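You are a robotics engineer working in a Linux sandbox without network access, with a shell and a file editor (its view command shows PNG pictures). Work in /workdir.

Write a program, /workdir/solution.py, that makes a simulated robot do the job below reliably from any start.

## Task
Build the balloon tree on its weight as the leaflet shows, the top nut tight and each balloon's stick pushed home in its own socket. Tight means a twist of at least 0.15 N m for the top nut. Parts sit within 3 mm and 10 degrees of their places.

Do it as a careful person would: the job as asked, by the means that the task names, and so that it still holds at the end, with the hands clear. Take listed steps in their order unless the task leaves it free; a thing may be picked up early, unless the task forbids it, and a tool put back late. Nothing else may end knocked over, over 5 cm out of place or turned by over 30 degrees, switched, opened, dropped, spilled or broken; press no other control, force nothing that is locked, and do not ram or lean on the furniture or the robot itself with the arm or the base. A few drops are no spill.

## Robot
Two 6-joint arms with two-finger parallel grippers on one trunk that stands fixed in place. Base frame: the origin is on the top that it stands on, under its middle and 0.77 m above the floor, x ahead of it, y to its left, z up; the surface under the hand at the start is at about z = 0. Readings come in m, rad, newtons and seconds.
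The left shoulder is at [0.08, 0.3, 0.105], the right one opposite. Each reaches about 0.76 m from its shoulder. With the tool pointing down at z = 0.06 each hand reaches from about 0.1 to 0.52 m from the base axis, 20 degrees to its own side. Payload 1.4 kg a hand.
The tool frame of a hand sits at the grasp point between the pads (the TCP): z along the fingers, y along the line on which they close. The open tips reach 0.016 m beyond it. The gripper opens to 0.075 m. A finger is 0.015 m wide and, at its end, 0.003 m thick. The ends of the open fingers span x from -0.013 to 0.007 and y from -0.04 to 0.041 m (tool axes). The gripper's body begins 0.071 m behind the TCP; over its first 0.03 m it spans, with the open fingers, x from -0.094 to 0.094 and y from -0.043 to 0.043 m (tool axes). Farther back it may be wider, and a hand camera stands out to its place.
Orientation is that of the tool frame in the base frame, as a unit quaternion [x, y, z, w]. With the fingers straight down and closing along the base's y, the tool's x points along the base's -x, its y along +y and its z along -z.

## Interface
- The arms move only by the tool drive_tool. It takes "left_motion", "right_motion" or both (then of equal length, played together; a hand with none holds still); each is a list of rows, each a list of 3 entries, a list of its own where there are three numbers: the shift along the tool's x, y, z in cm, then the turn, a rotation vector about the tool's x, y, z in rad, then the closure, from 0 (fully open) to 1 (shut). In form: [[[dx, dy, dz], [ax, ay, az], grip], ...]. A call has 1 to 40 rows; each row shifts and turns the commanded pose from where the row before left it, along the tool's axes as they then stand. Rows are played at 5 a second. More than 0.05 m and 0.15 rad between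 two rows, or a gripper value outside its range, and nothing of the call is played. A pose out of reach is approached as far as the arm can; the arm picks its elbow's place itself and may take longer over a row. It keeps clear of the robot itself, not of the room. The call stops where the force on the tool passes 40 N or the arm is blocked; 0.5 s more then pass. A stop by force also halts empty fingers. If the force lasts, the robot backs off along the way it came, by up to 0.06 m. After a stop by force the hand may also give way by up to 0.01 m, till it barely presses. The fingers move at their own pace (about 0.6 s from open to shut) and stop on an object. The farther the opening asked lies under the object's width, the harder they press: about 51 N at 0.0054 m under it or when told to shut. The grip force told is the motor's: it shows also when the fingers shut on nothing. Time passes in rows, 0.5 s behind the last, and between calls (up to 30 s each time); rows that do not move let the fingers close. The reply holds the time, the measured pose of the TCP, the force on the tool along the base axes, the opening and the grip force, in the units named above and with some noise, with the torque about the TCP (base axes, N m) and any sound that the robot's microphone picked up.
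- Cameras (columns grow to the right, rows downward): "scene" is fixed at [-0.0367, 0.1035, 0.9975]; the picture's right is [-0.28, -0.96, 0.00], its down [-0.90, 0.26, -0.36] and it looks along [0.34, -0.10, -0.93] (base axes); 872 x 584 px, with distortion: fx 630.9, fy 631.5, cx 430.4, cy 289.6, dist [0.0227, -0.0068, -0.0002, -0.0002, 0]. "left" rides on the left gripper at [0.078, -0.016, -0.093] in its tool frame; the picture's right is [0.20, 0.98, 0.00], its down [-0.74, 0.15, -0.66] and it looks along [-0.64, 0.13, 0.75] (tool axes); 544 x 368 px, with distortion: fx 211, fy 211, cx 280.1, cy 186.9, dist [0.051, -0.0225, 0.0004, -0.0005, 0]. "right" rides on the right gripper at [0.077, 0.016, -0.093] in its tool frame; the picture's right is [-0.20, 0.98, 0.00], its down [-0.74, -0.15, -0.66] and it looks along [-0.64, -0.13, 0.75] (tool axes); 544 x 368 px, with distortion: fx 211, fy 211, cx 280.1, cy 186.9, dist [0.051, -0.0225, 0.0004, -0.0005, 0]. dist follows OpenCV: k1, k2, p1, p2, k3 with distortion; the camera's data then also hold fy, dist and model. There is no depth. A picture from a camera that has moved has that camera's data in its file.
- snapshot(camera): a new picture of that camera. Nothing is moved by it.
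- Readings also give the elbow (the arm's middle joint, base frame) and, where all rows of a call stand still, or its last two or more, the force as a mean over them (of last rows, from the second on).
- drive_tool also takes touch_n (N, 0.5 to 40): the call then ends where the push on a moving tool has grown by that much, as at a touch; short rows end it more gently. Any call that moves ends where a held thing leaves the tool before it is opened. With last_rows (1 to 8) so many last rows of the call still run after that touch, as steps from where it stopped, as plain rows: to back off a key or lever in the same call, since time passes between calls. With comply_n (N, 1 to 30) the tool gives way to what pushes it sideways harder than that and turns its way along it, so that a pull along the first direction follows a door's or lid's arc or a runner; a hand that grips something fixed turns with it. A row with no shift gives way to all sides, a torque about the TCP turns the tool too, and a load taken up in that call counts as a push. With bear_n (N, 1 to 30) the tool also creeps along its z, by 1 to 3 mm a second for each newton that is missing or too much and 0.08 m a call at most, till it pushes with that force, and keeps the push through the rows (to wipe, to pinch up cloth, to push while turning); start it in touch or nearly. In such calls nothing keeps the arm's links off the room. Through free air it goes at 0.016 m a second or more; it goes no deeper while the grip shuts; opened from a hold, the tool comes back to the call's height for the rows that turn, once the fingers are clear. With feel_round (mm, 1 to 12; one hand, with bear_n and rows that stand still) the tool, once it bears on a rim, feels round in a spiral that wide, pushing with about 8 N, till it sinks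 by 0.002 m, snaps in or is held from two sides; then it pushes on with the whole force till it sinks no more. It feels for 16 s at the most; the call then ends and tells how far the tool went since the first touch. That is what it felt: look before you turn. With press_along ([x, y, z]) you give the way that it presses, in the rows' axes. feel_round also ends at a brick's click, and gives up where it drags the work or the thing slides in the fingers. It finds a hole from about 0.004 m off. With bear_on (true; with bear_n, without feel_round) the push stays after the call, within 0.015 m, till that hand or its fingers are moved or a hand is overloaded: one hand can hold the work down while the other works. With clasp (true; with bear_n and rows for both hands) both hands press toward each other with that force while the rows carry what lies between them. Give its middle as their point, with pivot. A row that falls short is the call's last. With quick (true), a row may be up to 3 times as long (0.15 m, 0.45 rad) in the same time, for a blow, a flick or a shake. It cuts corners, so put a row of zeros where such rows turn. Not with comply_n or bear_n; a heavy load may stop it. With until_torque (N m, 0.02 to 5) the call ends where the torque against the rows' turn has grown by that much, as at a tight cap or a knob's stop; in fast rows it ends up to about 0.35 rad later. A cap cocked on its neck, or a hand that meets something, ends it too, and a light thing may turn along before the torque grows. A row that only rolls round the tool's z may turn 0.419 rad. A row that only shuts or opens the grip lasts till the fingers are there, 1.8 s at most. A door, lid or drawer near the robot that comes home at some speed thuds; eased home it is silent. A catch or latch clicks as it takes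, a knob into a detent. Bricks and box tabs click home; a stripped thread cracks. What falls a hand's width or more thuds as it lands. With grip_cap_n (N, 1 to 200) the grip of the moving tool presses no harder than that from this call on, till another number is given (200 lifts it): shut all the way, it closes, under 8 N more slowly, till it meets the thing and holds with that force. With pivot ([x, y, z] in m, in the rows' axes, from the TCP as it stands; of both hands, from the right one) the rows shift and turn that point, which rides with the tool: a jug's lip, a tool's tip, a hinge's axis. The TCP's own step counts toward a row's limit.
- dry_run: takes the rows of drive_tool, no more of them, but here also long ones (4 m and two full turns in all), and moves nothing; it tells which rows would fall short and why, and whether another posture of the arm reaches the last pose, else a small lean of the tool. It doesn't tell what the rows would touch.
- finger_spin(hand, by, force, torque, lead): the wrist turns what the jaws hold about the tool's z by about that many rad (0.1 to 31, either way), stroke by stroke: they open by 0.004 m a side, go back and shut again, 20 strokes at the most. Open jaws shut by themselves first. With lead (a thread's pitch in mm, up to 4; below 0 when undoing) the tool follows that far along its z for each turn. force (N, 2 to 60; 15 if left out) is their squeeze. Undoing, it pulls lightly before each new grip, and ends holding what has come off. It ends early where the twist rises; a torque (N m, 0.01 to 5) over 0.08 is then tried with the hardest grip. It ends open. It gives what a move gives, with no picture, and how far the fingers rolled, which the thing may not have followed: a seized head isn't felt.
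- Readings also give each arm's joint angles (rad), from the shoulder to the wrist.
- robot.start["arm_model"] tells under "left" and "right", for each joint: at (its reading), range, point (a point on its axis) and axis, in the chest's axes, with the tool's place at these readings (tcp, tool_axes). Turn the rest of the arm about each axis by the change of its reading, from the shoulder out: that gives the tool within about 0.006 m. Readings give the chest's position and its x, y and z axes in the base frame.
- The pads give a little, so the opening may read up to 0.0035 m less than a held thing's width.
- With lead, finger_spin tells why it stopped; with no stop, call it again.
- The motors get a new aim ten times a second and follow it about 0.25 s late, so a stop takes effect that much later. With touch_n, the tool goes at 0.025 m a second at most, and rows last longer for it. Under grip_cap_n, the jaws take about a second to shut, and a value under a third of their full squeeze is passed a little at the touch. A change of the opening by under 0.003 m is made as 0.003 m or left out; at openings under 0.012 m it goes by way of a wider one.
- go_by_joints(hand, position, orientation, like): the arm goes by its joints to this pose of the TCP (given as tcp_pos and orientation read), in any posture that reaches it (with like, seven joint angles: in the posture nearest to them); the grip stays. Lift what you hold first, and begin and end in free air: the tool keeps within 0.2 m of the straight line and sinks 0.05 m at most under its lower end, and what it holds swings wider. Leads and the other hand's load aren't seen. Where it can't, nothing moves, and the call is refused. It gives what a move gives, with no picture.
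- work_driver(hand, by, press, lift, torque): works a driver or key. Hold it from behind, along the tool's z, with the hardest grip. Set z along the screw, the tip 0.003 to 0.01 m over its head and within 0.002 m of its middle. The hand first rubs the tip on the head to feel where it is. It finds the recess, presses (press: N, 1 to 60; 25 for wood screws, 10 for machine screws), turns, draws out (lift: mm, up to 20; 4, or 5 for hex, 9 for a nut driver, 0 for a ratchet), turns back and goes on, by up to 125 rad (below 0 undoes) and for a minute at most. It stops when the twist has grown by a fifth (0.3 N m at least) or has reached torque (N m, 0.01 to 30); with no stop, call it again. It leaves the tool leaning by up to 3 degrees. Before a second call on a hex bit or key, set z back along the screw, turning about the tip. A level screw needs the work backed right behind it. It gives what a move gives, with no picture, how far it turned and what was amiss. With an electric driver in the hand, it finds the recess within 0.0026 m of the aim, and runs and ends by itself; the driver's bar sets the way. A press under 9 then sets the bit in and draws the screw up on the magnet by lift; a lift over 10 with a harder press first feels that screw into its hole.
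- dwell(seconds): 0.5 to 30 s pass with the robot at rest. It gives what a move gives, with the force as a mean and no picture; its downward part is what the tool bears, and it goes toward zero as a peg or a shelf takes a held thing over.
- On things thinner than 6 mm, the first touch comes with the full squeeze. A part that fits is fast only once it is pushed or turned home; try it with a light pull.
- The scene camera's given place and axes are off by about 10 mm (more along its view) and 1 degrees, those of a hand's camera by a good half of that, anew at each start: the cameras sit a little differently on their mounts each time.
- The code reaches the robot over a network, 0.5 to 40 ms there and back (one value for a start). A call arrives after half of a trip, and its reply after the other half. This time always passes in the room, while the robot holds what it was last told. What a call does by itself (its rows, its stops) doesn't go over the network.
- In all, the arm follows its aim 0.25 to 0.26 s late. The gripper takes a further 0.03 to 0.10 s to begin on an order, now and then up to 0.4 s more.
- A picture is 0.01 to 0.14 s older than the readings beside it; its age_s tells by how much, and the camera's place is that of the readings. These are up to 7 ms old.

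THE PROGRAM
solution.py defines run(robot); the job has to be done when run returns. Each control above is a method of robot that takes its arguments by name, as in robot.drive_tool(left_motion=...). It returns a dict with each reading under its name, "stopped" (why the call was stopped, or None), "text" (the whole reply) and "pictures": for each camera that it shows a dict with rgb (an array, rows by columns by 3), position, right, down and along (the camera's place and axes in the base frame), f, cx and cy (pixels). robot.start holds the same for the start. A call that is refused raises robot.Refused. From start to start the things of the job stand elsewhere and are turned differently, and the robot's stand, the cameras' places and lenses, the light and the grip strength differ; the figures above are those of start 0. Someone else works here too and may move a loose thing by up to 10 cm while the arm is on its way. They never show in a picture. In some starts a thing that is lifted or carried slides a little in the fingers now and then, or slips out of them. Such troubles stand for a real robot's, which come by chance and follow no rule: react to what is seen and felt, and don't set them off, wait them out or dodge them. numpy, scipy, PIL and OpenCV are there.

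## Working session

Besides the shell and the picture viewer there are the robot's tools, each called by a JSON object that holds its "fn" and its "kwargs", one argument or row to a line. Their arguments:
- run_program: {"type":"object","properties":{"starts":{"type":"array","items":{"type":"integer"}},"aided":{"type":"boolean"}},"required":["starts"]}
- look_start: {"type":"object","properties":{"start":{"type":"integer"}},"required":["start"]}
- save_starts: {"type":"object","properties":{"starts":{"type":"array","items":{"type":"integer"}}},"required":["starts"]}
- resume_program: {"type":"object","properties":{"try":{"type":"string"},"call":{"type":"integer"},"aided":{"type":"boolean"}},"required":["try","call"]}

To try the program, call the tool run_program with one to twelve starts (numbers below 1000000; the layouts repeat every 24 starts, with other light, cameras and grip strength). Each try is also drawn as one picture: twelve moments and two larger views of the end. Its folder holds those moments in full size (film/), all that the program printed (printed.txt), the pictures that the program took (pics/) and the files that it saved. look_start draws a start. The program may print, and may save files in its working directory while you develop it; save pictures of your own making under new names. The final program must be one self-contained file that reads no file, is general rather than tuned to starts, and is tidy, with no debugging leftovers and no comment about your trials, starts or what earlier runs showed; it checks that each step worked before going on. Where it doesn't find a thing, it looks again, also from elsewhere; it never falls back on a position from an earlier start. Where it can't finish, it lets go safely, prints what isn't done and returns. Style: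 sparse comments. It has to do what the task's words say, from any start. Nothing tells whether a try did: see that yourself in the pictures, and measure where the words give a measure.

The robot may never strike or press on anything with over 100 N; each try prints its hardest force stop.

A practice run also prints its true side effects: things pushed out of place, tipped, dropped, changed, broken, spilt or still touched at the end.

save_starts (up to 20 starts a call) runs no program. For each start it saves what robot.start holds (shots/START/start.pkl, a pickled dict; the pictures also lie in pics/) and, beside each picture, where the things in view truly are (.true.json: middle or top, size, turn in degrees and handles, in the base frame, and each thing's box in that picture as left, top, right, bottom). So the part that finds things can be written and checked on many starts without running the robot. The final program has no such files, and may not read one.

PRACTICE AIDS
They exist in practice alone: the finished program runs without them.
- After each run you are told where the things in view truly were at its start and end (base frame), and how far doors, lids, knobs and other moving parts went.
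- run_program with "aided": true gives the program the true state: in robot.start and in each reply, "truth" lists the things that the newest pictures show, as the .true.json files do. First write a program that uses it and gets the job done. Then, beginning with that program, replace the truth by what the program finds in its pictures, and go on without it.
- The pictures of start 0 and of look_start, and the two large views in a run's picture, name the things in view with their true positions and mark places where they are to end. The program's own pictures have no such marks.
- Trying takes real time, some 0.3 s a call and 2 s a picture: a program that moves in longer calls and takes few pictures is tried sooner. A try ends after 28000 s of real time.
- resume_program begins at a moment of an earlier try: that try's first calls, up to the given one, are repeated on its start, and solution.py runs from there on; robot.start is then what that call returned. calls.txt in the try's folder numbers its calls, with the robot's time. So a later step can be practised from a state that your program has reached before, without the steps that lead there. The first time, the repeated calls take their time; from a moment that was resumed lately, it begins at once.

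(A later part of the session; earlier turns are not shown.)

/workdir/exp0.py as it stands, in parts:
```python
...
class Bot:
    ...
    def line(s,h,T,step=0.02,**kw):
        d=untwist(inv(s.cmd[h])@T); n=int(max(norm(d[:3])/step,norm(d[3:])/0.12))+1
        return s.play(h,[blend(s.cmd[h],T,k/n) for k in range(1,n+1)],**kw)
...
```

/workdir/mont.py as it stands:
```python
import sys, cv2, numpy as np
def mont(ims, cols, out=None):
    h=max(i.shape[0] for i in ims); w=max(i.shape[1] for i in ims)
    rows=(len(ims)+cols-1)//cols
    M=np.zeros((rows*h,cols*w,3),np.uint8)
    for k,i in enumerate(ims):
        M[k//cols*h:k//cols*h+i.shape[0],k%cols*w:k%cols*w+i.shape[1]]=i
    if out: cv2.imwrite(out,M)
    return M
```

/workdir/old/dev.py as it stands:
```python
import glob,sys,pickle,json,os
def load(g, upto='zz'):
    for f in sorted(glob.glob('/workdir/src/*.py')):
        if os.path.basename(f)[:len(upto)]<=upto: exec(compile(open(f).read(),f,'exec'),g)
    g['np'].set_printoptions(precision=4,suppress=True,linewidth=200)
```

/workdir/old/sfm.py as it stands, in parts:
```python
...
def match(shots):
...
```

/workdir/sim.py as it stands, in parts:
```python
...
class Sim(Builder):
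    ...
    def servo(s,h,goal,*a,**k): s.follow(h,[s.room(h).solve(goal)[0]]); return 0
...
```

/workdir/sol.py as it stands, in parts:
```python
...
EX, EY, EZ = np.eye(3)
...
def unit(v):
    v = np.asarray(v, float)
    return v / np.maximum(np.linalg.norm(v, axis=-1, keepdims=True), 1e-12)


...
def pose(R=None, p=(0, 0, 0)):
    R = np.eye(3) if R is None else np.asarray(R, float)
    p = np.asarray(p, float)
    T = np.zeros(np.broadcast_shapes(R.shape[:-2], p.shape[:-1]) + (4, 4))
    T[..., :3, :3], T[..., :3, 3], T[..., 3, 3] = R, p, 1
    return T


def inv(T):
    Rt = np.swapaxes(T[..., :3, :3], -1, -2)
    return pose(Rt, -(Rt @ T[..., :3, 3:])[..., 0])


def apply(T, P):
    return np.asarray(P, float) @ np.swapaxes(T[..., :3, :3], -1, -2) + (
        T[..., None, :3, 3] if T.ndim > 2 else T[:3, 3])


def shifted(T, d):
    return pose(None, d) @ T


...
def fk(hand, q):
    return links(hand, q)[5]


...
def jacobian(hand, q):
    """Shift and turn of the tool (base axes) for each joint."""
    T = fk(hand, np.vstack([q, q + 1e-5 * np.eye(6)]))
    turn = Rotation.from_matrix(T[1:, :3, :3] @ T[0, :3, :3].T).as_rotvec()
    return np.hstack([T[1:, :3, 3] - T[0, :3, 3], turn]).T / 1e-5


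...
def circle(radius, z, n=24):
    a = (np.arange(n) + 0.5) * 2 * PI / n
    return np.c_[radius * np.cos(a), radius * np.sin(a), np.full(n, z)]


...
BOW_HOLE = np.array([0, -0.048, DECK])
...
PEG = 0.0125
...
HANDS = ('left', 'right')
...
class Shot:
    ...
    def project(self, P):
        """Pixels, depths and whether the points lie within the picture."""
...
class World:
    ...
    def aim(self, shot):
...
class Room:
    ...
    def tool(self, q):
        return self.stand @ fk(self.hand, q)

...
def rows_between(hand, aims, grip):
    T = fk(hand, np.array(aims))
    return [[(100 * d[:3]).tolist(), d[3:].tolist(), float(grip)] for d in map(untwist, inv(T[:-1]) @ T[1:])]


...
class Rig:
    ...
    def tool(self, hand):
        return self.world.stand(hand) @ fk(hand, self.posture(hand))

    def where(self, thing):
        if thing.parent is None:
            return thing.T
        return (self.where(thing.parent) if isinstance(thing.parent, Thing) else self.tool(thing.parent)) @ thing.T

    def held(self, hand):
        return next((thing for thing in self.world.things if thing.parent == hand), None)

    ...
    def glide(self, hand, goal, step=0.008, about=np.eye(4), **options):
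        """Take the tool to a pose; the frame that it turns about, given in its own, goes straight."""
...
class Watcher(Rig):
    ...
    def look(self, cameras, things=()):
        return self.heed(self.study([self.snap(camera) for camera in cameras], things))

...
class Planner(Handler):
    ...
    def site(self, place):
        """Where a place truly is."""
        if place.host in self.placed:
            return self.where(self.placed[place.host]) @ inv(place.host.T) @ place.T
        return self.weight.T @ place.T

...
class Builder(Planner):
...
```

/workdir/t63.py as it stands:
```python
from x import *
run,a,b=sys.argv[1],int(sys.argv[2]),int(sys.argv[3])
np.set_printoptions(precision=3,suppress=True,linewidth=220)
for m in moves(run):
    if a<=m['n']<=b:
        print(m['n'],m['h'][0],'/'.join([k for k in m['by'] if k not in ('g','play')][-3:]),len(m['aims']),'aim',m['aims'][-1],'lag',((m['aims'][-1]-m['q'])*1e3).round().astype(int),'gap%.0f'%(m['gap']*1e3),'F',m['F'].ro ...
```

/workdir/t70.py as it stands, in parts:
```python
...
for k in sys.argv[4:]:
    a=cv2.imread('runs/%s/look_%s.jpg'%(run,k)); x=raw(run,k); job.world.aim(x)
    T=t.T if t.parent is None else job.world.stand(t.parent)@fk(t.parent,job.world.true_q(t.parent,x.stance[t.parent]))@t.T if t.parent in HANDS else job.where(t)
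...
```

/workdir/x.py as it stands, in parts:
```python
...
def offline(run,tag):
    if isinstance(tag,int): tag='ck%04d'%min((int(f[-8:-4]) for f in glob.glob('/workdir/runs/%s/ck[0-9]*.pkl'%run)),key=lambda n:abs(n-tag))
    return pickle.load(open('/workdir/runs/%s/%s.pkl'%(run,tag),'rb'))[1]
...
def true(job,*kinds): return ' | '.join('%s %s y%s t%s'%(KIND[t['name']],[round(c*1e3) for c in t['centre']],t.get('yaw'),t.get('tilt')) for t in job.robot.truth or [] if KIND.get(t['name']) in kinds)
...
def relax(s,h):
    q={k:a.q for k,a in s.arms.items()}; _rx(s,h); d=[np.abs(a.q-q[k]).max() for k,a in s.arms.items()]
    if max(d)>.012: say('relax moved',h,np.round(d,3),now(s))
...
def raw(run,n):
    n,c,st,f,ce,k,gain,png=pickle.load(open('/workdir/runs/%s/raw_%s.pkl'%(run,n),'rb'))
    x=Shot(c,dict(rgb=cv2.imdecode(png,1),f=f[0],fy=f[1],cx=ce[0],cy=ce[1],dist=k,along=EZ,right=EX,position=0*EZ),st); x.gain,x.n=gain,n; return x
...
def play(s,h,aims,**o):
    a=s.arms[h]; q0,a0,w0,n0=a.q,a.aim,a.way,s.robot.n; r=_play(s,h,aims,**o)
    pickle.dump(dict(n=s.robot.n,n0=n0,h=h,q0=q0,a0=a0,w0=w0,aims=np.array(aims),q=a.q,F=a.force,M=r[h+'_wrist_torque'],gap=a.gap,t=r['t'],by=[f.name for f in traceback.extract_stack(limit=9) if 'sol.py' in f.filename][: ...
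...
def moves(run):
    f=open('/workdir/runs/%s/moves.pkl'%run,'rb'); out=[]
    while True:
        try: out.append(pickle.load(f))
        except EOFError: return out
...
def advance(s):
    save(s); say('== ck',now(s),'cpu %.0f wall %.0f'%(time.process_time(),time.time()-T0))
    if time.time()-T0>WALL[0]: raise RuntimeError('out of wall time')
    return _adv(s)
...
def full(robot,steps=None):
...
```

```bash
cd /workdir && export OMP_NUM_THREADS=1 OPENBLAS_NUM_THREADS=1 && grep -n "look #" runs/042_start60/log.txt | awk -F'#' '$2+0>178 && $2+0<640' | cut -c1-120 | grep "l+l" ; ls runs/042_start60/look_* | sed 's/.*look_//; s/.jpg//' | sort -n | awk '$1+0>178 && $1+0<640' | tr '\n' ' '; python t63.py 042_start60 226 246 | cut -c1-200
```

```text
64:  look #185 l+l+r: bow 234/0.41 weight 736/0.55
65:  look #185 l+l+r: bow 231/0.44 weight 738/0.56
66:  look #185 l+l+r: bow 225/0.44 weight 736/0.56
67:  look #185 l+l+r: bow 196/0.37 weight 738/0.56
73:  look #221 l+l+l+r: bow 318/0.46 weight 1076/0.50
74:  look #221 l+l+l+r: bow 327/0.45 weight 1073/0.50
75:  look #221 l+l+l+r: bow 303/0.45 weight 1073/0.51
76:  look #221 l+l+l+r: bow 293/0.46 weight 1075/0.51
82:  look #256 l+l+l+r: bow 292/0.48 weight 1036/0.54
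83:  look #256 l+l+l+r: bow 286/0.46 weight 1035/0.53
84:  look #256 l+l+l+r: bow 286/0.46 weight 1036/0.53
85:  look #256 l+l+l+r: bow 306/0.42 weight 1038/0.53
115:  look #340 l+l+r: bow 217/0.44 weight 709/0.60
116:  look #340 l+l+r: bow 217/0.42 weight 707/0.60
117:  look #340 l+l+r: bow 211/0.46 weight 710/0.60
118:  look #340 l+l+r: bow 235/0.30 weight 711/0.60
124:  look #378 l+l+l+r: bow 278/0.38 weight 1057/0.55
125:  look #378 l+l+l+r: bow 301/0.36 weight 1058/0.55
126:  look #378 l+l+l+r: bow 295/0.40 weight 1058/0.55
127:  look #378 l+l+l+r: bow 246/0.34 weight 1057/0.55
134:  look #423 l+l+l+r: bow 272/0.39 weight 1041/0.59
135:  look #423 l+l+l+r: bow 296/0.38 weight 1041/0.59
136:  look #423 l+l+l+r: bow 258/0.46 weight 1041/0.59
137:  look #423 l+l+l+r: bow 231/0.36 weight 1036/0.59
166:  look #494 l+l+r: bow 258/0.40 weight 738/0.57
167:  look #494 l+l+r: bow 260/0.39 weight 738/0.57
168:  look #494 l+l+r: bow 243/0.41 weight 739/0.57
169:  look #494 l+l+r: bow 234/0.35 weight 738/0.57
175:  look #529 l+l+l+r: bow 358/0.40 weight 903/0.57
176:  look #529 l+l+l+r: bow 382/0.36 weight 904/0.57
177:  look #529 l+l+l+r: bow 360/0.46 weight 904/0.57
178:  look #529 l+l+l+r: bow 347/0.33 weight 903/0.57
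184:  look #567 l+l+l+r: bow 352/0.38 weight 1001/0.57
185:  look #567 l+l+l+r: bow 346/0.38 weight 1000/0.57
186:  look #567 l+l+l+r: bow 365/0.39 weight 1001/0.57
187:  look #567 l+l+l+r: bow 267/0.29 weight 1002/0.57
221:  look #633 l+l+r: bow 215/0.45 weight 857/0.55
222:  look #633 l+l+r: bow 250/0.43 weight 857/0.55
223:  look #633 l+l+r: bow 237/0.45 weight 857/0.55
224:  look #633 l+l+r: bow 242/0.36 weight 857/0.55
182l 184l 185r 190l 191r 216l 218l 220l 221r 224l 225r 250l 252l 255l 256r 263l 264r 270l 271r 277l 278r 305l 306r 316r 318r 324r 326r 332r 337l 339l 340r 347l 348r 373l 375l 377l 378r 385l 386r 392l 393r 418l 420l 422l 423r 427l 428r 455l 456r 465l 466r 469r 471r 477r 479r 486r 491l 493l 494r 498l 499r 524l 526l 528l 529r 536l 537r 562l 564l 566l 567r 574l 575r 592l 593r 598l 599r 609r 611r 617r 619r 625r 630l 632l 633r 635l 636r 226 r <genexpr>/slide_home/put 1 aim [0.766 0.129 1.935 1.071 1.535 1.616] lag [ 0 15  9 -2 -2 44] gap38 F [-3 -1  1]
227 r <genexpr>/slide_home/put 1 aim [0.766 0.123 1.935 1.071 1.558 1.62 ] lag [-1 10 10 -3 14 52] gap38 F [-1  0  1]
228 r <genexpr>/slide_home/put 1 aim [0.766 0.123 1.935 1.071 1.551 1.617] lag [ 0 10  9 -2  6 51] gap38 F [-2 -2  0]
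229 r <genexpr>/slide_home/put 1 aim [0.766 0.123 1.935 1.071 1.551 1.619] lag [ 0 10  8 -2  7 55] gap38 F [-3 -1  1]
230 r <genexpr>/slide_home/put 1 aim [0.766 0.123 1.935 1.071 1.551 1.621] lag [ 1 10  8 -2  7 56] gap38 F [-1 -1  1]
231 r <genexpr>/slide_home/put 1 aim [0.766 0.123 1.935 1.071 1.551 1.621] lag [ 2 10  8 -2  7 60] gap38 F [-3 -1  0]
232 r <genexpr>/slide_home/put 1 aim [0.766 0.123 1.935 1.071 1.551 1.619] lag [ 2 10  8 -2  7 59] gap38 F [-1 -1  1]
233 r <genexpr>/slide_home/put 1 aim [0.766 0.123 1.935 1.071 1.551 1.619] lag [ 2 10  8 -2  7 59] gap38 F [-2 -1  1]
234 r <genexpr>/slide_home/put 1 aim [0.766 0.123 1.935 1.071 1.551 1.619] lag [ 2 10  8 -2  7 59] gap38 F [-2 -1  1]
235 r <genexpr>/slide_home/put 1 aim [0.766 0.123 1.935 1.071 1.551 1.619] lag [ 2 10  8 -2  7 59] gap38 F [-2 -1  0]
236 r <genexpr>/slide_home/put 1 aim [0.766 0.123 1.935 1.071 1.551 1.619] lag [ 2 10  8 -2  7 59] gap38 F [-2  0  0]
237 r <genexpr>/slide_home/put 1 aim [0.766 0.123 1.935 1.071 1.551 1.619] lag [ 2 10  8 -2  7 59] gap38 F [-1  0  1]
238 r <genexpr>/slide_home/put 1 aim [0.766 0.123 1.935 1.071 1.551 1.62 ] lag [ 2 10  8 -2  7 59] gap38 F [-1 -1  1]
239 r <genexpr>/slide_home/put 1 aim [0.766 0.123 1.935 1.071 1.551 1.619] lag [ 2 10  8 -2  7 58] gap38 F [-2  0  0]
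240 r <genexpr>/slide_home/put 1 aim [0.766 0.123 1.935 1.071 1.551 1.619] lag [ 2 10  8 -2  7 58] gap38 F [-2  0  0]
241 r <genexpr>/slide_home/put 1 aim [0.766 0.123 1.935 1.071 1.551 1.619] lag [ 2 10  8 -2  7 58] gap38 F [-2  0  1]
242 r <genexpr>/slide_home/put 1 aim [0.766 0.123 1.935 1.071 1.551 1.619] lag [ 3 10  8 -2  7 59] gap38 F [-2 -1  1]
243 r <genexpr>/slide_home/put 1 aim [0.766 0.123 1.935 1.071 1.526 1.619] lag [  2  10   8  -2 -11  59] gap38 F [0 0 1]
244 r <genexpr>/slide_home/put 1 aim [0.766 0.123 1.935 1.071 1.529 1.622] lag [ 2 10  8 -2 -4 61] gap38 F [0 0 1]
245 r <genexpr>/slide_home/put 1 aim [0.766 0.123 1.935 1.071 1.554 1.623] lag [ 1 10  8 -2 13 61] gap38 F [-1 -1  1]
246 r <genexpr>/slide_home/put 1 aim [0.766 0.134 1.935 1.071 1.549 1.638] lag [ 2 17  8 -2  6 72] gap38 F [-2 -1  1]
```

```bash
cd /workdir && export OMP_NUM_THREADS=1 OPENBLAS_NUM_THREADS=1 && cat t63.py; python - <<'EOF'
from x import *
for m in moves('042_start60'):
    if m['h']=='right' and (176<m['n']<228 or 244<m['n']<312): print(m['n'],m['by'][0][:8],len(m['aims']),m['aims'][-1][3:].round(3),((m['aims'][-1]-m['q'])*1e3).round().astype(int),m['F'].round(),m['M'])
EOF
```

```text
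from x import *
run,a,b=sys.argv[1],int(sys.argv[2]),int(sys.argv[3])
np.set_printoptions(precision=3,suppress=True,linewidth=220)
for m in moves(run):
    if a<=m['n']<=b:
        print(m['n'],m['h'][0],'/'.join([k for k in m['by'] if k not in ('g','play')][-3:]),len(m['aims']),'aim',m['aims'][-1],'lag',((m['aims'][-1]-m['q'])*1e3).round().astype(int),'gap%.0f'%(m['gap']*1e3),'F',m['F'].round().astype(int))
177 set_gap 1 [1.114 1.536 0.256] [ -3 -13 -13  10   4  -6] [-1.  0. -4.] [0.03, -0.05, 0.03]
180 follow 24 [1.121 1.531 1.602] [ 6 10 12 13 -8 -7] [ 1. -1.  2.] [0.02, -0.1, -0.06]
186 follow 3 [1.092 1.625 1.66 ] [ 10  12 -12 -12  18  11] [-2. -5. -1.] [0.0, 0.08, 0.03]
187 servo 1 [1.098 1.614 1.665] [  4 -20  -8  -9   3  12] [-0. -1. -4.] [-0.01, 0.01, 0.03]
188 servo 1 [1.1   1.614 1.668] [  4 -10  -8  -6   3  13] [ 1. -1. -1.] [-0.04, 0.05, 0.02]
189 servo 1 [1.1   1.593 1.663] [  3 -10  -9  -5 -13   7] [-1. -2. -2.] [-0.04, -0.04, 0.04]
192 servo 1 [1.1   1.599 1.687] [  4  17 -10  -3   0  15] [-3. -3.  0.] [-0.04, 0.02, 0.05]
193 servo 1 [1.1   1.619 1.651] [  3   9  -9  -5  12 -13] [-2. -2. -1.] [0.02, 0.06, -0.05]
194 servo 1 [1.1   1.615 1.702] [  2  14 -10  -5   6  20] [-2. -3. -0.] [-0.01, 0.08, 0.04]
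195 servo 1 [1.1   1.615 1.713] [  4  22 -10  -4   6  15] [-4. -6.  0.] [0.01, -0.07, 0.08]
196 servo 1 [1.083 1.615 1.626] [  2  31  -8 -16   6 -30] [-4. -4.  3.] [-0.08, 0.09, -0.06]
197 servo 1 [1.092 1.615 1.69 ] [ 4 32 -5 -7  6 51] [-5. -4.  2.] [-0.04, -0.1, -0.02]
198 servo 1 [1.093 1.59  1.613] [  3 -20  -3  -5 -12  25] [ 1.  1. -2.] [-0.03, 0.0, -0.06]
199 servo 1 [1.093 1.595 1.649] [ 3 24 -4 -3 -4 60] [-2. -4. -0.] [-0.04, -0.01, 0.06]
200 servo 1 [1.093 1.624 1.635] [ 4 31 -3 -5 22 45] [-4. -5.  2.] [-0.05, -0.07, -0.01]
201 servo 1 [1.093 1.63  1.598] [  3 -22   2  -7  21  29] [ 1.  3. -2.] [-0.01, 0.05, -0.09]
202 servo 1 [1.093 1.616 1.617] [ 4 25 -1 -5  5 53] [-4. -4.  4.] [-0.06, 0.03, 0.06]
203 servo 1 [1.093 1.592 1.657] [  3  35  -1  -7 -15  76] [-3. -3.  2.] [-0.05, -0.12, 0.07]
204 servo 1 [1.093 1.6   1.635] [  3 -19   2  -7  -4  48] [ 4.  4. -0.] [-0.12, 0.04, -0.04]
205 servo 1 [1.093 1.6   1.638] [ 3 30 -1  2 -3 51] [-0. -1.  1.] [-0.07, 0.03, -0.05]
206 servo 1 [1.093 1.6   1.666] [  3 -19  15   4  -3  72] [4. 4. 1.] [-0.01, -0.04, 0.02]
207 servo 1 [1.093 1.6   1.654] [ 5 -6  9  4 -2 54] [2. 2. 1.] [-0.01, -0.03, -0.05]
208 servo 1 [1.093 1.6   1.665] [ 5 26  8  5 -2 67] [-2. -0.  1.] [-0.03, -0.03, 0.05]
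209 servo 1 [1.093 1.6   1.645] [  1 -13  10   2  -3  47] [3. 4. 0.] [0.0, -0.05, -0.06]
210 servo 1 [1.093 1.6   1.655] [ 2 26  7  6 -2 58] [-1. -0.  2.] [-0.06, -0.02, -0.03]
211 servo 1 [1.093 1.6   1.657] [ 3 26  7  6 -1 61] [-0. -1.  2.] [-0.03, 0.02, 0.02]
212 servo 1 [1.093 1.6   1.669] [ 0 24  7  5 -2 65] [-1. -2.  2.] [-0.06, -0.05, 0.07]
213 servo 1 [1.093 1.6   1.686] [ 1 34  6  4 -2 70] [-2. -2.  3.] [-0.05, -0.09, 0.05]
214 follow 4 [1.142 1.621 1.662] [  5 -12 -17  19  15  62] [-0. -1. -4.] [0.07, -0.04, 0.0]
222 follow 3 [1.063 1.54  1.631] [  0  14  23 -16 -10  57] [-1.  0.  3.] [-0.09, 0.04, -0.06]
223 servo 1 [1.071 1.534 1.632] [-1 16 10 -2 -9 58] [-2. -2.  0.] [-0.04, -0.03, -0.01]
226 servo 1 [1.071 1.535 1.616] [ 0 15  9 -2 -2 44] [-3. -1.  1.] [-0.04, 0.0, -0.06]
227 servo 1 [1.071 1.558 1.62 ] [-1 10 10 -3 14 52] [-1. -0.  1.] [0.0, 0.07, -0.03]
245 servo 1 [1.071 1.554 1.623] [ 1 10  8 -2 13 61] [-1. -1.  1.] [0.04, 0.06, 0.02]
246 servo 1 [1.071 1.549 1.638] [ 2 17  8 -2  6 72] [-2. -1.  1.] [0.02, 0.04, 0.05]
247 servo 1 [1.071 1.549 1.639] [ 1 24  7 -2  6 65] [-1. -0.  3.] [0.0, 0.06, 0.07]
248 follow 4 [1.119 1.569 1.633] [ 13 -16 -11   9  16  74] [ 0. -2. -4.] [0.07, -0.01, 0.06]
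257 follow 4 [1.05  1.52  1.618] [ -6  14  23 -18 -10  68] [-1.  0.  3.] [-0.11, 0.05, 0.07]
258 servo 1 [1.061 1.522 1.631] [-2 15 10 -4 -5 71] [-4. -1.  1.] [-0.1, -0.03, 0.04]
259 servo 1 [1.061 1.522 1.61 ] [-1 10 10 -4 -4 50] [-2. -0.  0.] [-0.04, -0.01, -0.05]
260 servo 1 [1.061 1.522 1.61 ] [-1 10 10 -4 -3 55] [-2. -1.  0.] [-0.04, -0.02, -0.09]
261 servo 1 [1.061 1.522 1.613] [-1 11  9 -4 -3 57] [-1.  1.  2.] [-0.05, 0.0, -0.05]
262 servo 1 [1.061 1.522 1.612] [-1 10 10 -4 -3 56] [-2.  0.  1.] [-0.03, -0.05, 0.0]
265 servo 1 [1.061 1.522 1.619] [-1 16 10 -4 -3 62] [-1.  1.  1.] [-0.13, 0.01, 0.0]
266 servo 1 [1.061 1.522 1.617] [-2 19  9 -4 -3 60] [-2. -1.  1.] [-0.05, 0.01, 0.05]
267 servo 1 [1.061 1.522 1.615] [-1 10  9 -4 -3 58] [-2.  0.  1.] [-0.05, -0.05, -0.02]
268 servo 1 [1.061 1.522 1.615] [ 0 10  9 -4 -3 59] [-1.  0.  1.] [-0.05, -0.02, -0.02]
269 servo 1 [1.061 1.522 1.615] [ 0 10  9 -4 -3 60] [-2. -1.  1.] [-0.06, -0.03, 0.01]
272 servo 1 [1.061 1.522 1.615] [ 0 10  9 -4 -3 59] [-2. -1.  1.] [-0.07, -0.06, -0.06]
273 servo 1 [1.061 1.522 1.615] [ 0 10  9 -4 -3 59] [-2. -0.  1.] [-0.04, -0.02, -0.03]
274 servo 1 [1.061 1.522 1.615] [ 0 10  9 -4 -3 60] [-1. -1.  0.] [-0.06, -0.02, -0.04]
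275 servo 1 [1.061 1.522 1.615] [ 0 10  9 -4 -3 60] [-2. -0.  1.] [-0.05, -0.03, -0.02]
276 servo 1 [1.061 1.522 1.615] [ 0  9 10 -4 -3 60] [-2. -0.  1.] [-0.11, -0.03, 0.0]
279 servo 1 [1.061 1.522 1.614] [ 0  9 10 -4 -3 59] [-2. -1.  0.] [-0.01, -0.03, -0.02]
280 servo 1 [1.061 1.522 1.615] [ 0  9 10 -4 -3 59] [-2.  0.  0.] [-0.04, -0.05, -0.06]
281 servo 1 [1.061 1.522 1.614] [ 1  9  9 -4 -2 58] [-3. -1. -0.] [-0.07, -0.04, -0.03]
282 servo 1 [1.061 1.522 1.612] [ 1  9  9 -4 -2 56] [-3. -1.  0.] [-0.05, -0.01, -0.04]
283 servo 1 [1.061 1.522 1.612] [ 1  9  9 -4 -2 57] [-3. -1.  0.] [-0.03, -0.01, -0.02]
284 servo 1 [1.061 1.522 1.612] [ 2  9  9 -4 -2 57] [-3. -1.  0.] [-0.06, -0.03, -0.06]
285 servo 1 [1.061 1.522 1.612] [ 2  9  9 -4 -2 57] [-3. -1.  0.] [-0.03, -0.03, -0.04]
286 servo 1 [1.061 1.522 1.612] [ 2  9  9 -4 -2 57] [-3. -1.  0.] [-0.04, -0.04, -0.05]
287 servo 1 [1.061 1.522 1.612] [ 2  9  9 -4 -2 57] [-3. -1.  0.] [-0.07, -0.05, -0.04]
288 servo 1 [1.061 1.522 1.613] [ 2  9  9 -4 -2 57] [-2. -1.  0.] [-0.04, -0.04, 0.0]
289 servo 1 [1.061 1.522 1.613] [ 2  9  9 -4 -2 57] [-2. -1.  0.] [-0.07, -0.02, -0.04]
290 servo 1 [1.061 1.522 1.613] [ 2  9  9 -4 -2 58] [-1.  1.  1.] [-0.02, 0.02, -0.06]
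291 servo 1 [1.061 1.522 1.627] [ 1 15  9 -4 -3 71] [-2. -1.  0.] [-0.06, 0.01, 0.05]
292 servo 1 [1.061 1.522 1.618] [ 0  9  9 -4 -3 61] [-2. -1.  1.] [0.0, -0.03, 0.03]
293 servo 1 [1.061 1.522 1.621] [ 0  9  9 -4 -3 64] [-1. -1.  1.] [-0.03, 0.0, 0.06]
294 servo 1 [1.061 1.522 1.621] [ 0  9  9 -4 -3 64] [-2. -1.  1.] [-0.02, 0.0, 0.06]
295 servo 1 [1.061 1.522 1.621] [ 0  9  9 -4 -3 64] [-2. -1.  1.] [-0.05, -0.01, 0.02]
296 servo 1 [1.061 1.522 1.621] [ 0  9  9 -4 -3 64] [-2. -1.  1.] [0.02, -0.01, 0.02]
297 servo 1 [1.061 1.522 1.621] [ 0  9  9 -4 -3 64] [-2. -2.  1.] [-0.04, 0.02, 0.03]
298 servo 1 [1.061 1.522 1.621] [ 0  8  9 -4 -3 64] [-2. -2.  1.] [-0.02, -0.01, 0.03]
299 servo 1 [1.061 1.522 1.62 ] [ 1  9  9 -4 -3 64] [-1. -2.  1.] [-0.04, -0.01, 0.03]
300 servo 1 [1.061 1.522 1.621] [ 1  9  9 -4 -3 64] [-2. -1.  0.] [-0.01, -0.01, 0.04]
301 follow 3 [1.099 1.523 1.608] [  1 -16 -15  15  -1  67] [-0.  1. -4.] [-0.04, -0.06, -0.01]
307 follow 20 [ 1.165  2.036 -0.389] [ -6  10 -11 -13  17 -15] [-6.  2. -0.] [0.11, 0.04, -0.11]
308 follow 9 [ 1.037  2.024 -0.389] [  0  20  12 -17   4  -3] [0. 0. 4.] [0.01, 0.0, -0.08]
309 release 1 [ 1.054  2.021 -0.385] [-2  1  0 -2  0 -1] [ 1. -0.  0.] [0.08, -0.04, -0.04]
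310 set_gap 1 [ 1.054  2.021 -0.385] [ 0  3  4 -2 -5 -1] [-0.  0.  2.] [0.18, -0.21, -0.03]
```

```bash
cd /workdir && export OMP_NUM_THREADS=1 OPENBLAS_NUM_THREADS=1 && python - <<'EOF'
from x import *
for m in moves('042_start60'):
    if m['h']=='right' and (191<m['n']<204): 
        r=rows_between('right',[m['a0']]+list(m['aims']),1)[0]
        print(m['n'],'t %.2f'%m['t'],np.round(r[0],3),np.round(r[1],4),'q',m['q'].round(3),m['M'])
EOF
sed -n 192,200p runs/042_start60/calls.txt; grep -n "#19[0-9]\|#20[0-9]" runs/042_start60/printed.txt | head; ls runs/042_start60 | grep -v "look_\|raw_\|ck" | head -20
```

```text
192 t 341.40 [-0.096 -0.045  1.083] [ 0.0359 -0.01    0.0231] q [0.805 0.125 1.908 1.103 1.6   1.672] [-0.04, 0.02, 0.05]
193 t 342.10 [-0.332 -0.1   -0.097] [-0.0082 -0.019  -0.036 ] q [0.806 0.126 1.907 1.105 1.607 1.664] [0.02, 0.06, -0.05]
194 t 342.80 [0.082 0.176 0.287] [0.0111 0.0034 0.0508] q [0.806 0.131 1.907 1.104 1.609 1.682] [-0.01, 0.08, 0.04]
195 t 343.60 [0.008 0.005 0.307] [ 0.0105 -0.0014  0.0107] q [0.805 0.134 1.908 1.104 1.609 1.698] [0.01, -0.07, 0.08]
196 t 344.30 [ 0.045 -0.035  0.314] [-0.0054  0.0005 -0.0869] q [0.806 0.136 1.906 1.099 1.609 1.656] [-0.08, 0.09, -0.06]
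197 t 345.00 [-0.017  0.048  0.105] [ 0.0125 -0.0011  0.0634] q [0.805 0.139 1.903 1.099 1.609 1.639] [-0.04, -0.1, -0.02]
198 t 345.80 [ 0.345 -0.21  -1.702] [-0.0529  0.0291 -0.0754] q [0.806 0.136 1.901 1.097 1.602 1.588] [-0.03, 0.0, -0.06]
199 t 346.50 [-0.072 -0.061  1.381] [ 0.0469 -0.008   0.0347] q [0.806 0.139 1.902 1.096 1.599 1.588] [-0.04, -0.01, 0.06]
200 t 347.20 [-0.48  -0.063  0.405] [ 0.0078 -0.0297 -0.0137] q [0.804 0.142 1.901 1.097 1.602 1.59 ] [-0.05, -0.07, -0.01]
201 t 348.00 [-0.194  0.038 -1.567] [-0.0556 -0.0032 -0.0329] q [0.805 0.139 1.896 1.099 1.609 1.569] [-0.01, 0.05, -0.09]
202 t 348.70 [ 0.304 -0.161  1.343] [0.0497 0.0119 0.0161] q [0.803 0.141 1.899 1.098 1.611 1.564] [-0.06, 0.03, 0.06]
203 t 349.40 [0.377 0.121 0.174] [0.0114 0.0231 0.0404] q [0.804 0.142 1.899 1.1   1.607 1.581] [-0.05, -0.12, 0.07]
192 341.4 s drive_tool
193 342.1 s drive_tool
194 342.8 s drive_tool
195 343.6 s drive_tool
196 344.3 s drive_tool
197 345.0 s drive_tool
198 345.8 s drive_tool
199 346.5 s drive_tool
200 347.2 s drive_tool
calls.txt
film
film.png
log.txt
moves.pkl
pics
printed.txt
solution.py
```

```bash
cd /workdir && export OMP_NUM_THREADS=1 OPENBLAS_NUM_THREADS=1 && cat > t99.py <<'EOF'
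from x import *
for run in sorted(os.path.basename(d) for p in sys.argv[1:] for d in glob.glob('runs/%s_start*'%p)):
    M=moves(run)
    for h in HANDS:
        ms=[m for m in M if m['h']==h]; on=False
        for k,m in enumerate(ms):
            lag=m['aims'][-1]-m['q']; tz=np.array(m['M'])@fk(h,m['q'])[:3,2]
            bad=abs(lag[5])>0.036 and 'screw_nut' not in m['by'] and 'run_nut' not in m['by']
            if bad and not on:
                n=sum(1 for _ in __import__('itertools').takewhile(lambda x:abs((x['aims'][-1]-x['q'])[5])>0.03,ms[k:]))
                print(run,m['n'],h[0],'/'.join(m['by'][:3]),'lag6 %.0f tz %.2f'%(lag[5]*1e3,tz),'lasts',n,'gap %.0f'%(m['gap']*1e3))
                if n>2:
                    for x in ms[k-2:k+1]:
                        r=rows_between(h,[x['a0']]+list(x['aims']),1)
                        print('      ',x['n'],len(r),np.round(r[-1][0],2),np.round(r[-1][1],3),'lag6 %.0f'%((x['aims'][-1]-x['q'])[5]*1e3),'dq6 %.0f'%((x['q']-x['q0'])[5]*1e3))
            on=bad or on and abs(lag[5])>0.025
EOF
python t99.py 041 042 | cut -c1-150 | head -90
```

```text
041_start17 205 l follow/travel/observe lag6 -363 tz -0.01 lasts 1 gap 14
041_start17 947 r follow/glide/retreat lag6 -36 tz -0.02 lasts 1 gap 14
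041_start25 339 l follow/travel/observe lag6 307 tz 0.13 lasts 2 gap 14
041_start26 1357 l follow/glide/retreat lag6 -37 tz 0.01 lasts 1 gap 14
041_start28 787 r follow/travel/observe lag6 97 tz -0.09 lasts 2 gap 14
041_start29 59 l follow/glide/stand_weight lag6 -41 tz -0.38 lasts 1 gap 10
041_start31 60 r follow/glide/stand_weight lag6 -50 tz 0.27 lasts 1 gap 10
041_start31 75 r follow/glide/stand_weight lag6 -47 tz 0.29 lasts 1 gap 10
041_start32 918 r servo/feel_in/<genexpr> lag6 -36 tz 0.03 lasts 1 gap 31
042_start48 638 r follow/glide/retreat lag6 -45 tz -0.02 lasts 1 gap 14
042_start48 708 r follow/glide/retreat lag6 -39 tz -0.04 lasts 1 gap 14
042_start49 333 l follow/travel/observe lag6 -932 tz -0.12 lasts 2 gap 14
042_start58 20 l sweep/survey lag6 40 tz -0.00 lasts 1 gap 75
042_start58 857 r follow/travel/observe lag6 -37 tz -0.02 lasts 1 gap 14
042_start60 197 r servo/feel_in/<genexpr> lag6 51 tz 0.02 lasts 1 gap 38
042_start60 199 r servo/feel_in/<genexpr> lag6 60 tz -0.06 lasts 2 gap 38
042_start62 61 l follow/glide/stand_weight lag6 -37 tz -0.21 lasts 1 gap 10
042_start62 923 l follow/glide/grip lag6 36 tz -0.04 lasts 1 gap 22
042_start62 114 r follow/glide/grip lag6 -37 tz 0.04 lasts 1 gap 38
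042_start62 751 r follow/glide/retreat lag6 -55 tz 0.01 lasts 1 gap 14
042_start63 710 l follow/glide/retreat lag6 43 tz 0.01 lasts 1 gap 48
```

```bash
cd /workdir && export OMP_NUM_THREADS=1 OPENBLAS_NUM_THREADS=1 && cat > t100.py <<'EOF'
from x import *
from mont import mont
L=[];Tq=[];info=[]
for run in sorted(os.path.basename(d) for p in sys.argv[1:] for d in glob.glob('runs/%s_start*'%p)):
    for m in moves(run):
        if 'observe' in m['by'] and np.abs(m['aims'][-1]-m['q']).max()>.09: continue
        L.append(m['aims'][-1]-m['q']); Tq.append(np.r_[m['F'],m['M']]@jacobian(m['h'],m['q'])); info.append((run,m['n'],m['h'],'/'.join(m['by'][:3])))
L=np.array(L);Tq=np.array(Tq); pickle.dump((L,Tq,info),open('lagdata.pkl','wb'))
ims=[]
for j in range(6):
    im=np.full((380,500,3),255,np.uint8); sx=250/0.08; sy=190/(4 if j<3 else .6)
    cv2.line(im,(250,0),(250,380),(200,200,200)); cv2.line(im,(0,190),(500,190),(200,200,200))
    for g in (-.06,-.04,-.02,.02,.04,.06): cv2.line(im,(int(250+g*sx),0),(int(250+g*sx),380),(230,230,230))
    for x,y in zip(L[:,j],Tq[:,j]): cv2.circle(im,(int(250+x*sx),int(190-y*sy)),1,(200,0,0),-1)
    ims.append(im)
mont(ims,3,'v/a.png'); print(len(L))
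EOF
python t100.py 041 042
```

```text
15076
```

View /workdir/v/a.png

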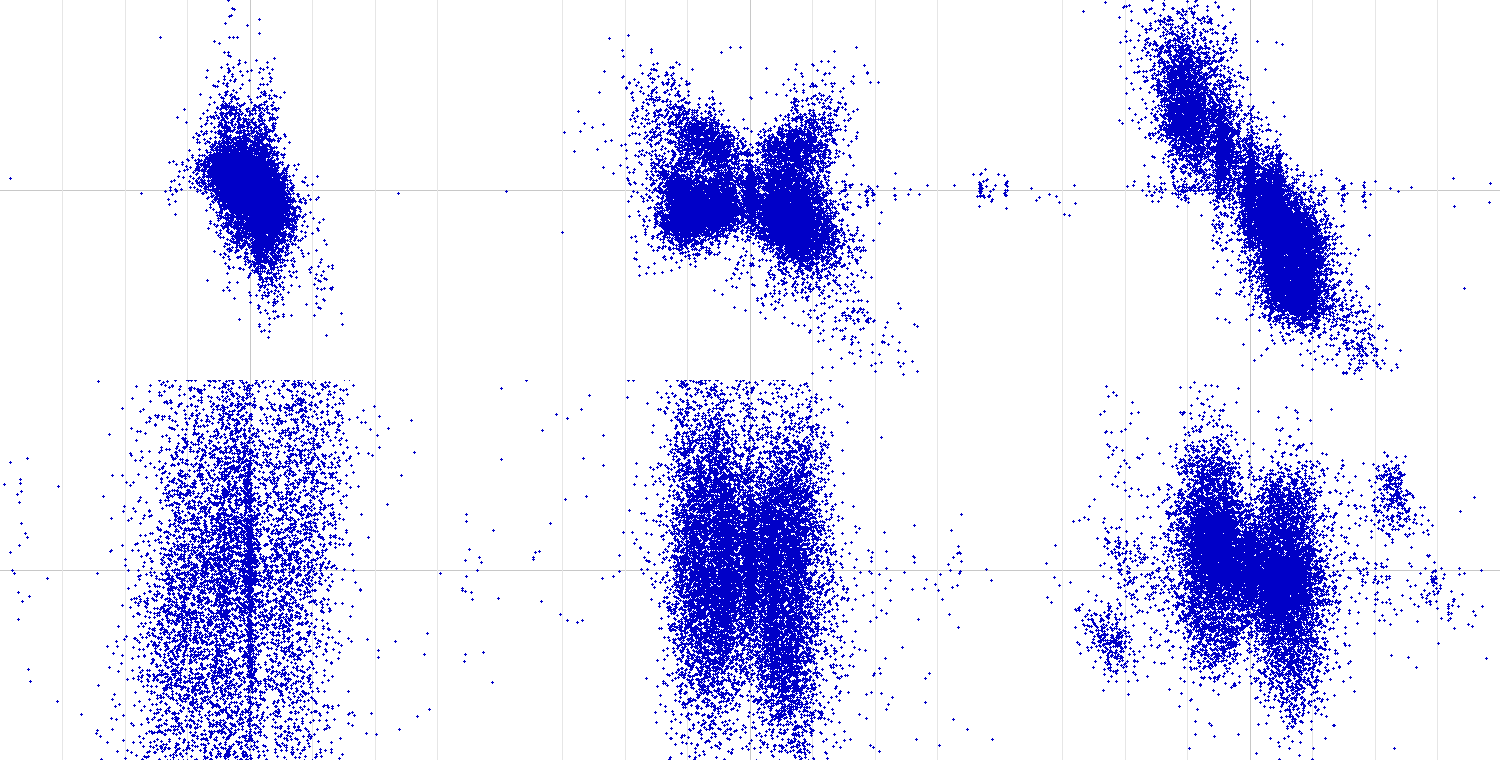

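```bash
cd /workdir && export OMP_NUM_THREADS=1 OPENBLAS_NUM_THREADS=1 && cat > t101.py <<'EOF'
import sys
from x import *
from mont import mont
from off import zoomed
run,ck=sys.argv[1:3]; job=offline(run,int(ck)); p=apply(job.weight.T,BOW_HOLE+[0,0,.015]); ims=[]
for k in sys.argv[3:]:
    s=raw(run,k); job.world.aim(s); uv,d,_=s.project(p[None]); hw=int(0.032*s.f[0]/d[0])
    im=cv2.imread('runs/%s/look_%s.jpg'%(run,k)); c=(s.size-1-uv[0])*2; z=200/(2*hw)
    im=cv2.warpAffine(im,np.array([[z,0,200-c[0]*z],[0,z,200-c[1]*z]]),(400,400),flags=cv2.INTER_CUBIC); cv2.putText(im,'%s d%.0f el%.0f'%(k,d[0]*1e3,np.degrees(np.arcsin(unit(s.C[:3,3]-p)[2]))),(2,14),0,.5,(0,255,255)); ims.append(im)
mont(ims,4,'v/a.png')
EOF
python t101.py 042_start60 179 182l 184l 190l 191r 337l 339l 347l 348r 491l 493l 498l 499r
```

```text
(no output)
```

View /workdir/v/a.png

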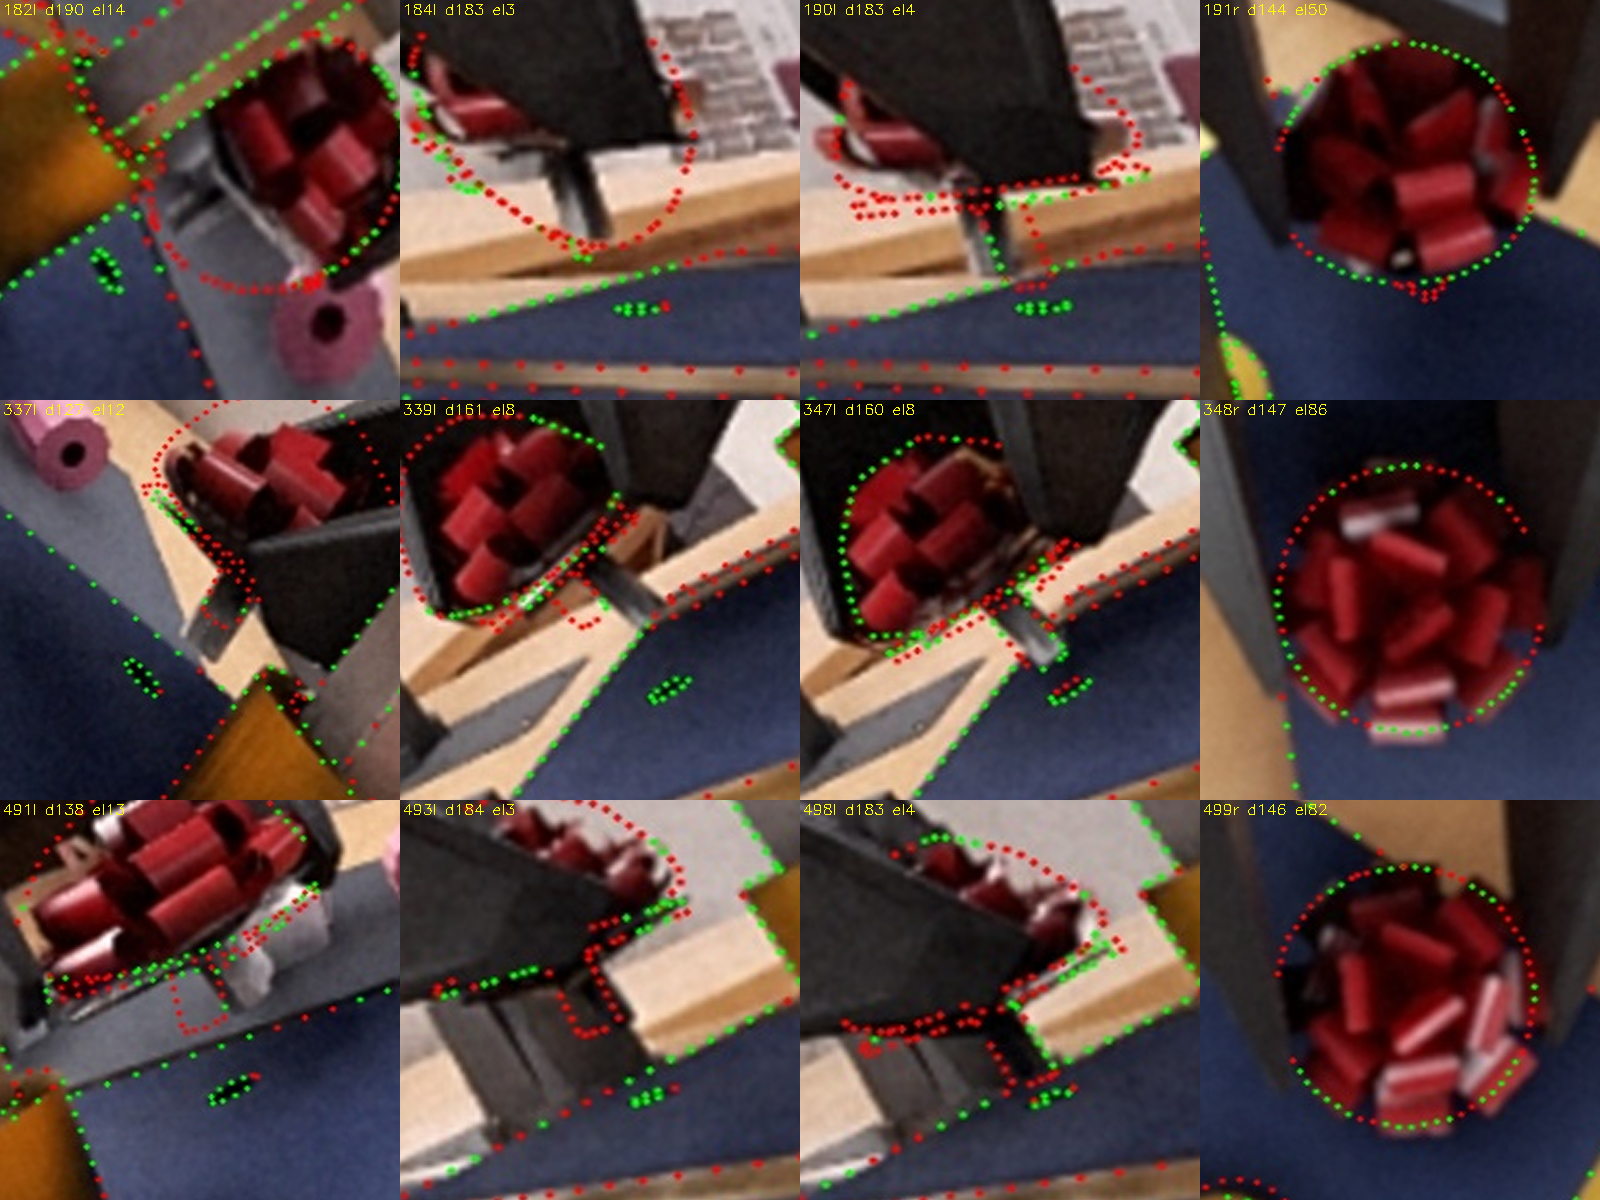

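```bash
cd /workdir; grep -l "feel_round" *.py | head; python - <<'EOF'
import re,glob,collections
R=collections.defaultdict(list)
for f in sorted(glob.glob('runs/04[012]_*/log.txt')):
    L=open(f).read(); cur=None; out=[]
    for l in L.split('\n'):
        m=re.match(r'put \w+ <([^>]*)>',l)
        if m: cur=m.group(1).split()[-1] if 'heart' not in m.group(1) and 'balloon' not in m.group(1) else m.group(1).split()[1]
        m=re.match(r'\s*feel_in (True|False) (.*) gap',l)
        if m: R[cur].append((m.group(1)=='True',len(m.group(2).split()),f[5:-8]))
for k,v in R.items():
    print(k,len(v),'fails',[(r[2][1:3]+r[2][9:]) for r in v if not r[0]],'steps',sorted(r[1] for r in v if r[0])[-12:])
EOF
```

```text
sleeve 126 fails [] steps [7, 7, 8, 8, 8, 8, 9, 10, 10, 10, 11, 16]
bow 45 fails ['4023', '4117', '4129', '4260', '4260', '4260', '4260', '4260', '4260', '4260', '4260'] steps [8, 8, 8, 9, 9, 9, 9, 9, 10, 10, 14, 20]
hub 65 fails [] steps [5, 5, 6, 6, 6, 6, 6, 6, 7, 7, 8, 10]
nut 30 fails [] steps [4, 4, 5, 5, 5, 5, 6, 6, 6, 6, 8, 8]
purple 63 fails ['4014', '4133'] steps [6, 7, 8, 8, 8, 8, 8, 9, 9, 9, 10, 20]
star 34 fails ['4117', '4249', '4262'] steps [5, 5, 5, 6, 6, 6, 6, 8, 9, 15, 17, 20]
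pink 65 fails ['4127', '4132'] steps [9, 9, 9, 10, 11, 11, 11, 12, 12, 12, 13, 19]
teal 62 fails ['4129'] steps [8, 9, 9, 9, 9, 9, 10, 10, 11, 11, 12, 14]
```

```bash
cd /workdir && sed -n 13,32p x.py && cat > exp4.py <<'EOF'
from x import *
class Done(Exception): pass
def feel_in(s,h,place,S,mouth):
    t=s.held(h); seat=s.site(place)@S; tip=apply(t.T,[0,0,t.shape.corners[:,2].min()])
    for off,bear,wide in (((0,0),3,6),((0,0),5,9),((.003,0),3,6),((0,.003),3,6),((-.003,0),3,6),((0,-.003),3,6),((-.006,0),4,9),((0,.006),4,9)):
        s.glide(h,seat@pose(None,[*off,mouth+.004])@inv(t.T),.004); s.servo(h,seat@pose(None,[*off,mouth+.002])@inv(t.T),tip,seat[:3,2],.0007,.016,3)
        rel=lambda:((apply(inv(seat)@s.where(t),[0,0,-PEG])-[0,0,0])*1e3).round(1)
        a=rel(); t0=s.robot.log[-1][2]['t']
        r=s.play(h,[s.arms[h].aim]*2,bear_n=bear,feel_round=wide,press_along=(-seat[:3,2]@s.tool(h)[:3,:3]).tolist())
        print(off,bear,wide,a,'->',rel(),'dt %.1f'%(r['t']-t0),s.arms[h].force.round(),true(s,'weight'))
        s.relax(h); s.look(HANDS,[])
        s.glide(h,shifted(s.tool(h),(.004-rel()[2]/1e3)*EZ),.003)
    raise Done
def steps(job):
    Builder.feel_in=feel_in
    try: job.advance()
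    except Done: pass
def run(robot): full(robot,steps)
EOF
cat > solution.py <<'EOF'
import sys; sys.path.insert(0,'/workdir')
from exp4 import run
EOF
```

```text
def now(job):
    r=job.robot
    return '#%d t%.0f'%(r.n,next((l[2]['t'] for l in r.log[::-1] if 't' in l[2]),0)) if r is not None and hasattr(r,'log') else ''
def save(job,tag=None):
    r=job.robot
    if r.log and 't' not in r.log[-1][2]: job.call('dwell',seconds=.5)
    job.robot=None; tag=tag or 'ck%04d'%r.n
    job.rng=RNG.bit_generator.state; pickle.dump((r.n,job),open(tag+'.pkl','wb')); job.robot=r
    if r.log: open('ck.txt','a').write('%s %d %.3f %s\n'%(tag,r.n,r.log[-1][2]['t'],key(r.log[-1][2])))
def key(r): return ','.join('%.3f'%x for h in HANDS for x in r[h+'_tcp_pos'])
def offline(run,tag):
    if isinstance(tag,int): tag='ck%04d'%min((int(f[-8:-4]) for f in glob.glob('/workdir/runs/%s/ck[0-9]*.pkl'%run)),key=lambda n:abs(n-tag))
    return pickle.load(open('/workdir/runs/%s/%s.pkl'%(run,tag),'rb'))[1]
def resumed(robot):
    S=os.getcwd().split('_')[-1]; best=None; k=np.array(key(robot.start).split(','),float)
    for f in sorted(glob.glob('/workdir/runs/*_%s/ck.txt'%S)):
        for l in open(f):
            tag,n,t,kk=l.split(); d=abs(float(t)-robot.start['t'])/100+np.abs(np.array(kk.split(','),float)-k).max()
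            if best is None or d<=best[0]: best=d,os.path.dirname(f)+'/'+tag+'.pkl'
    n,job=pickle.load(open(best[1],'rb')); job.robot=dev.Rec(robot,n); RNG.bit_generator.state=job.rng; say('resumed',best); return job
```

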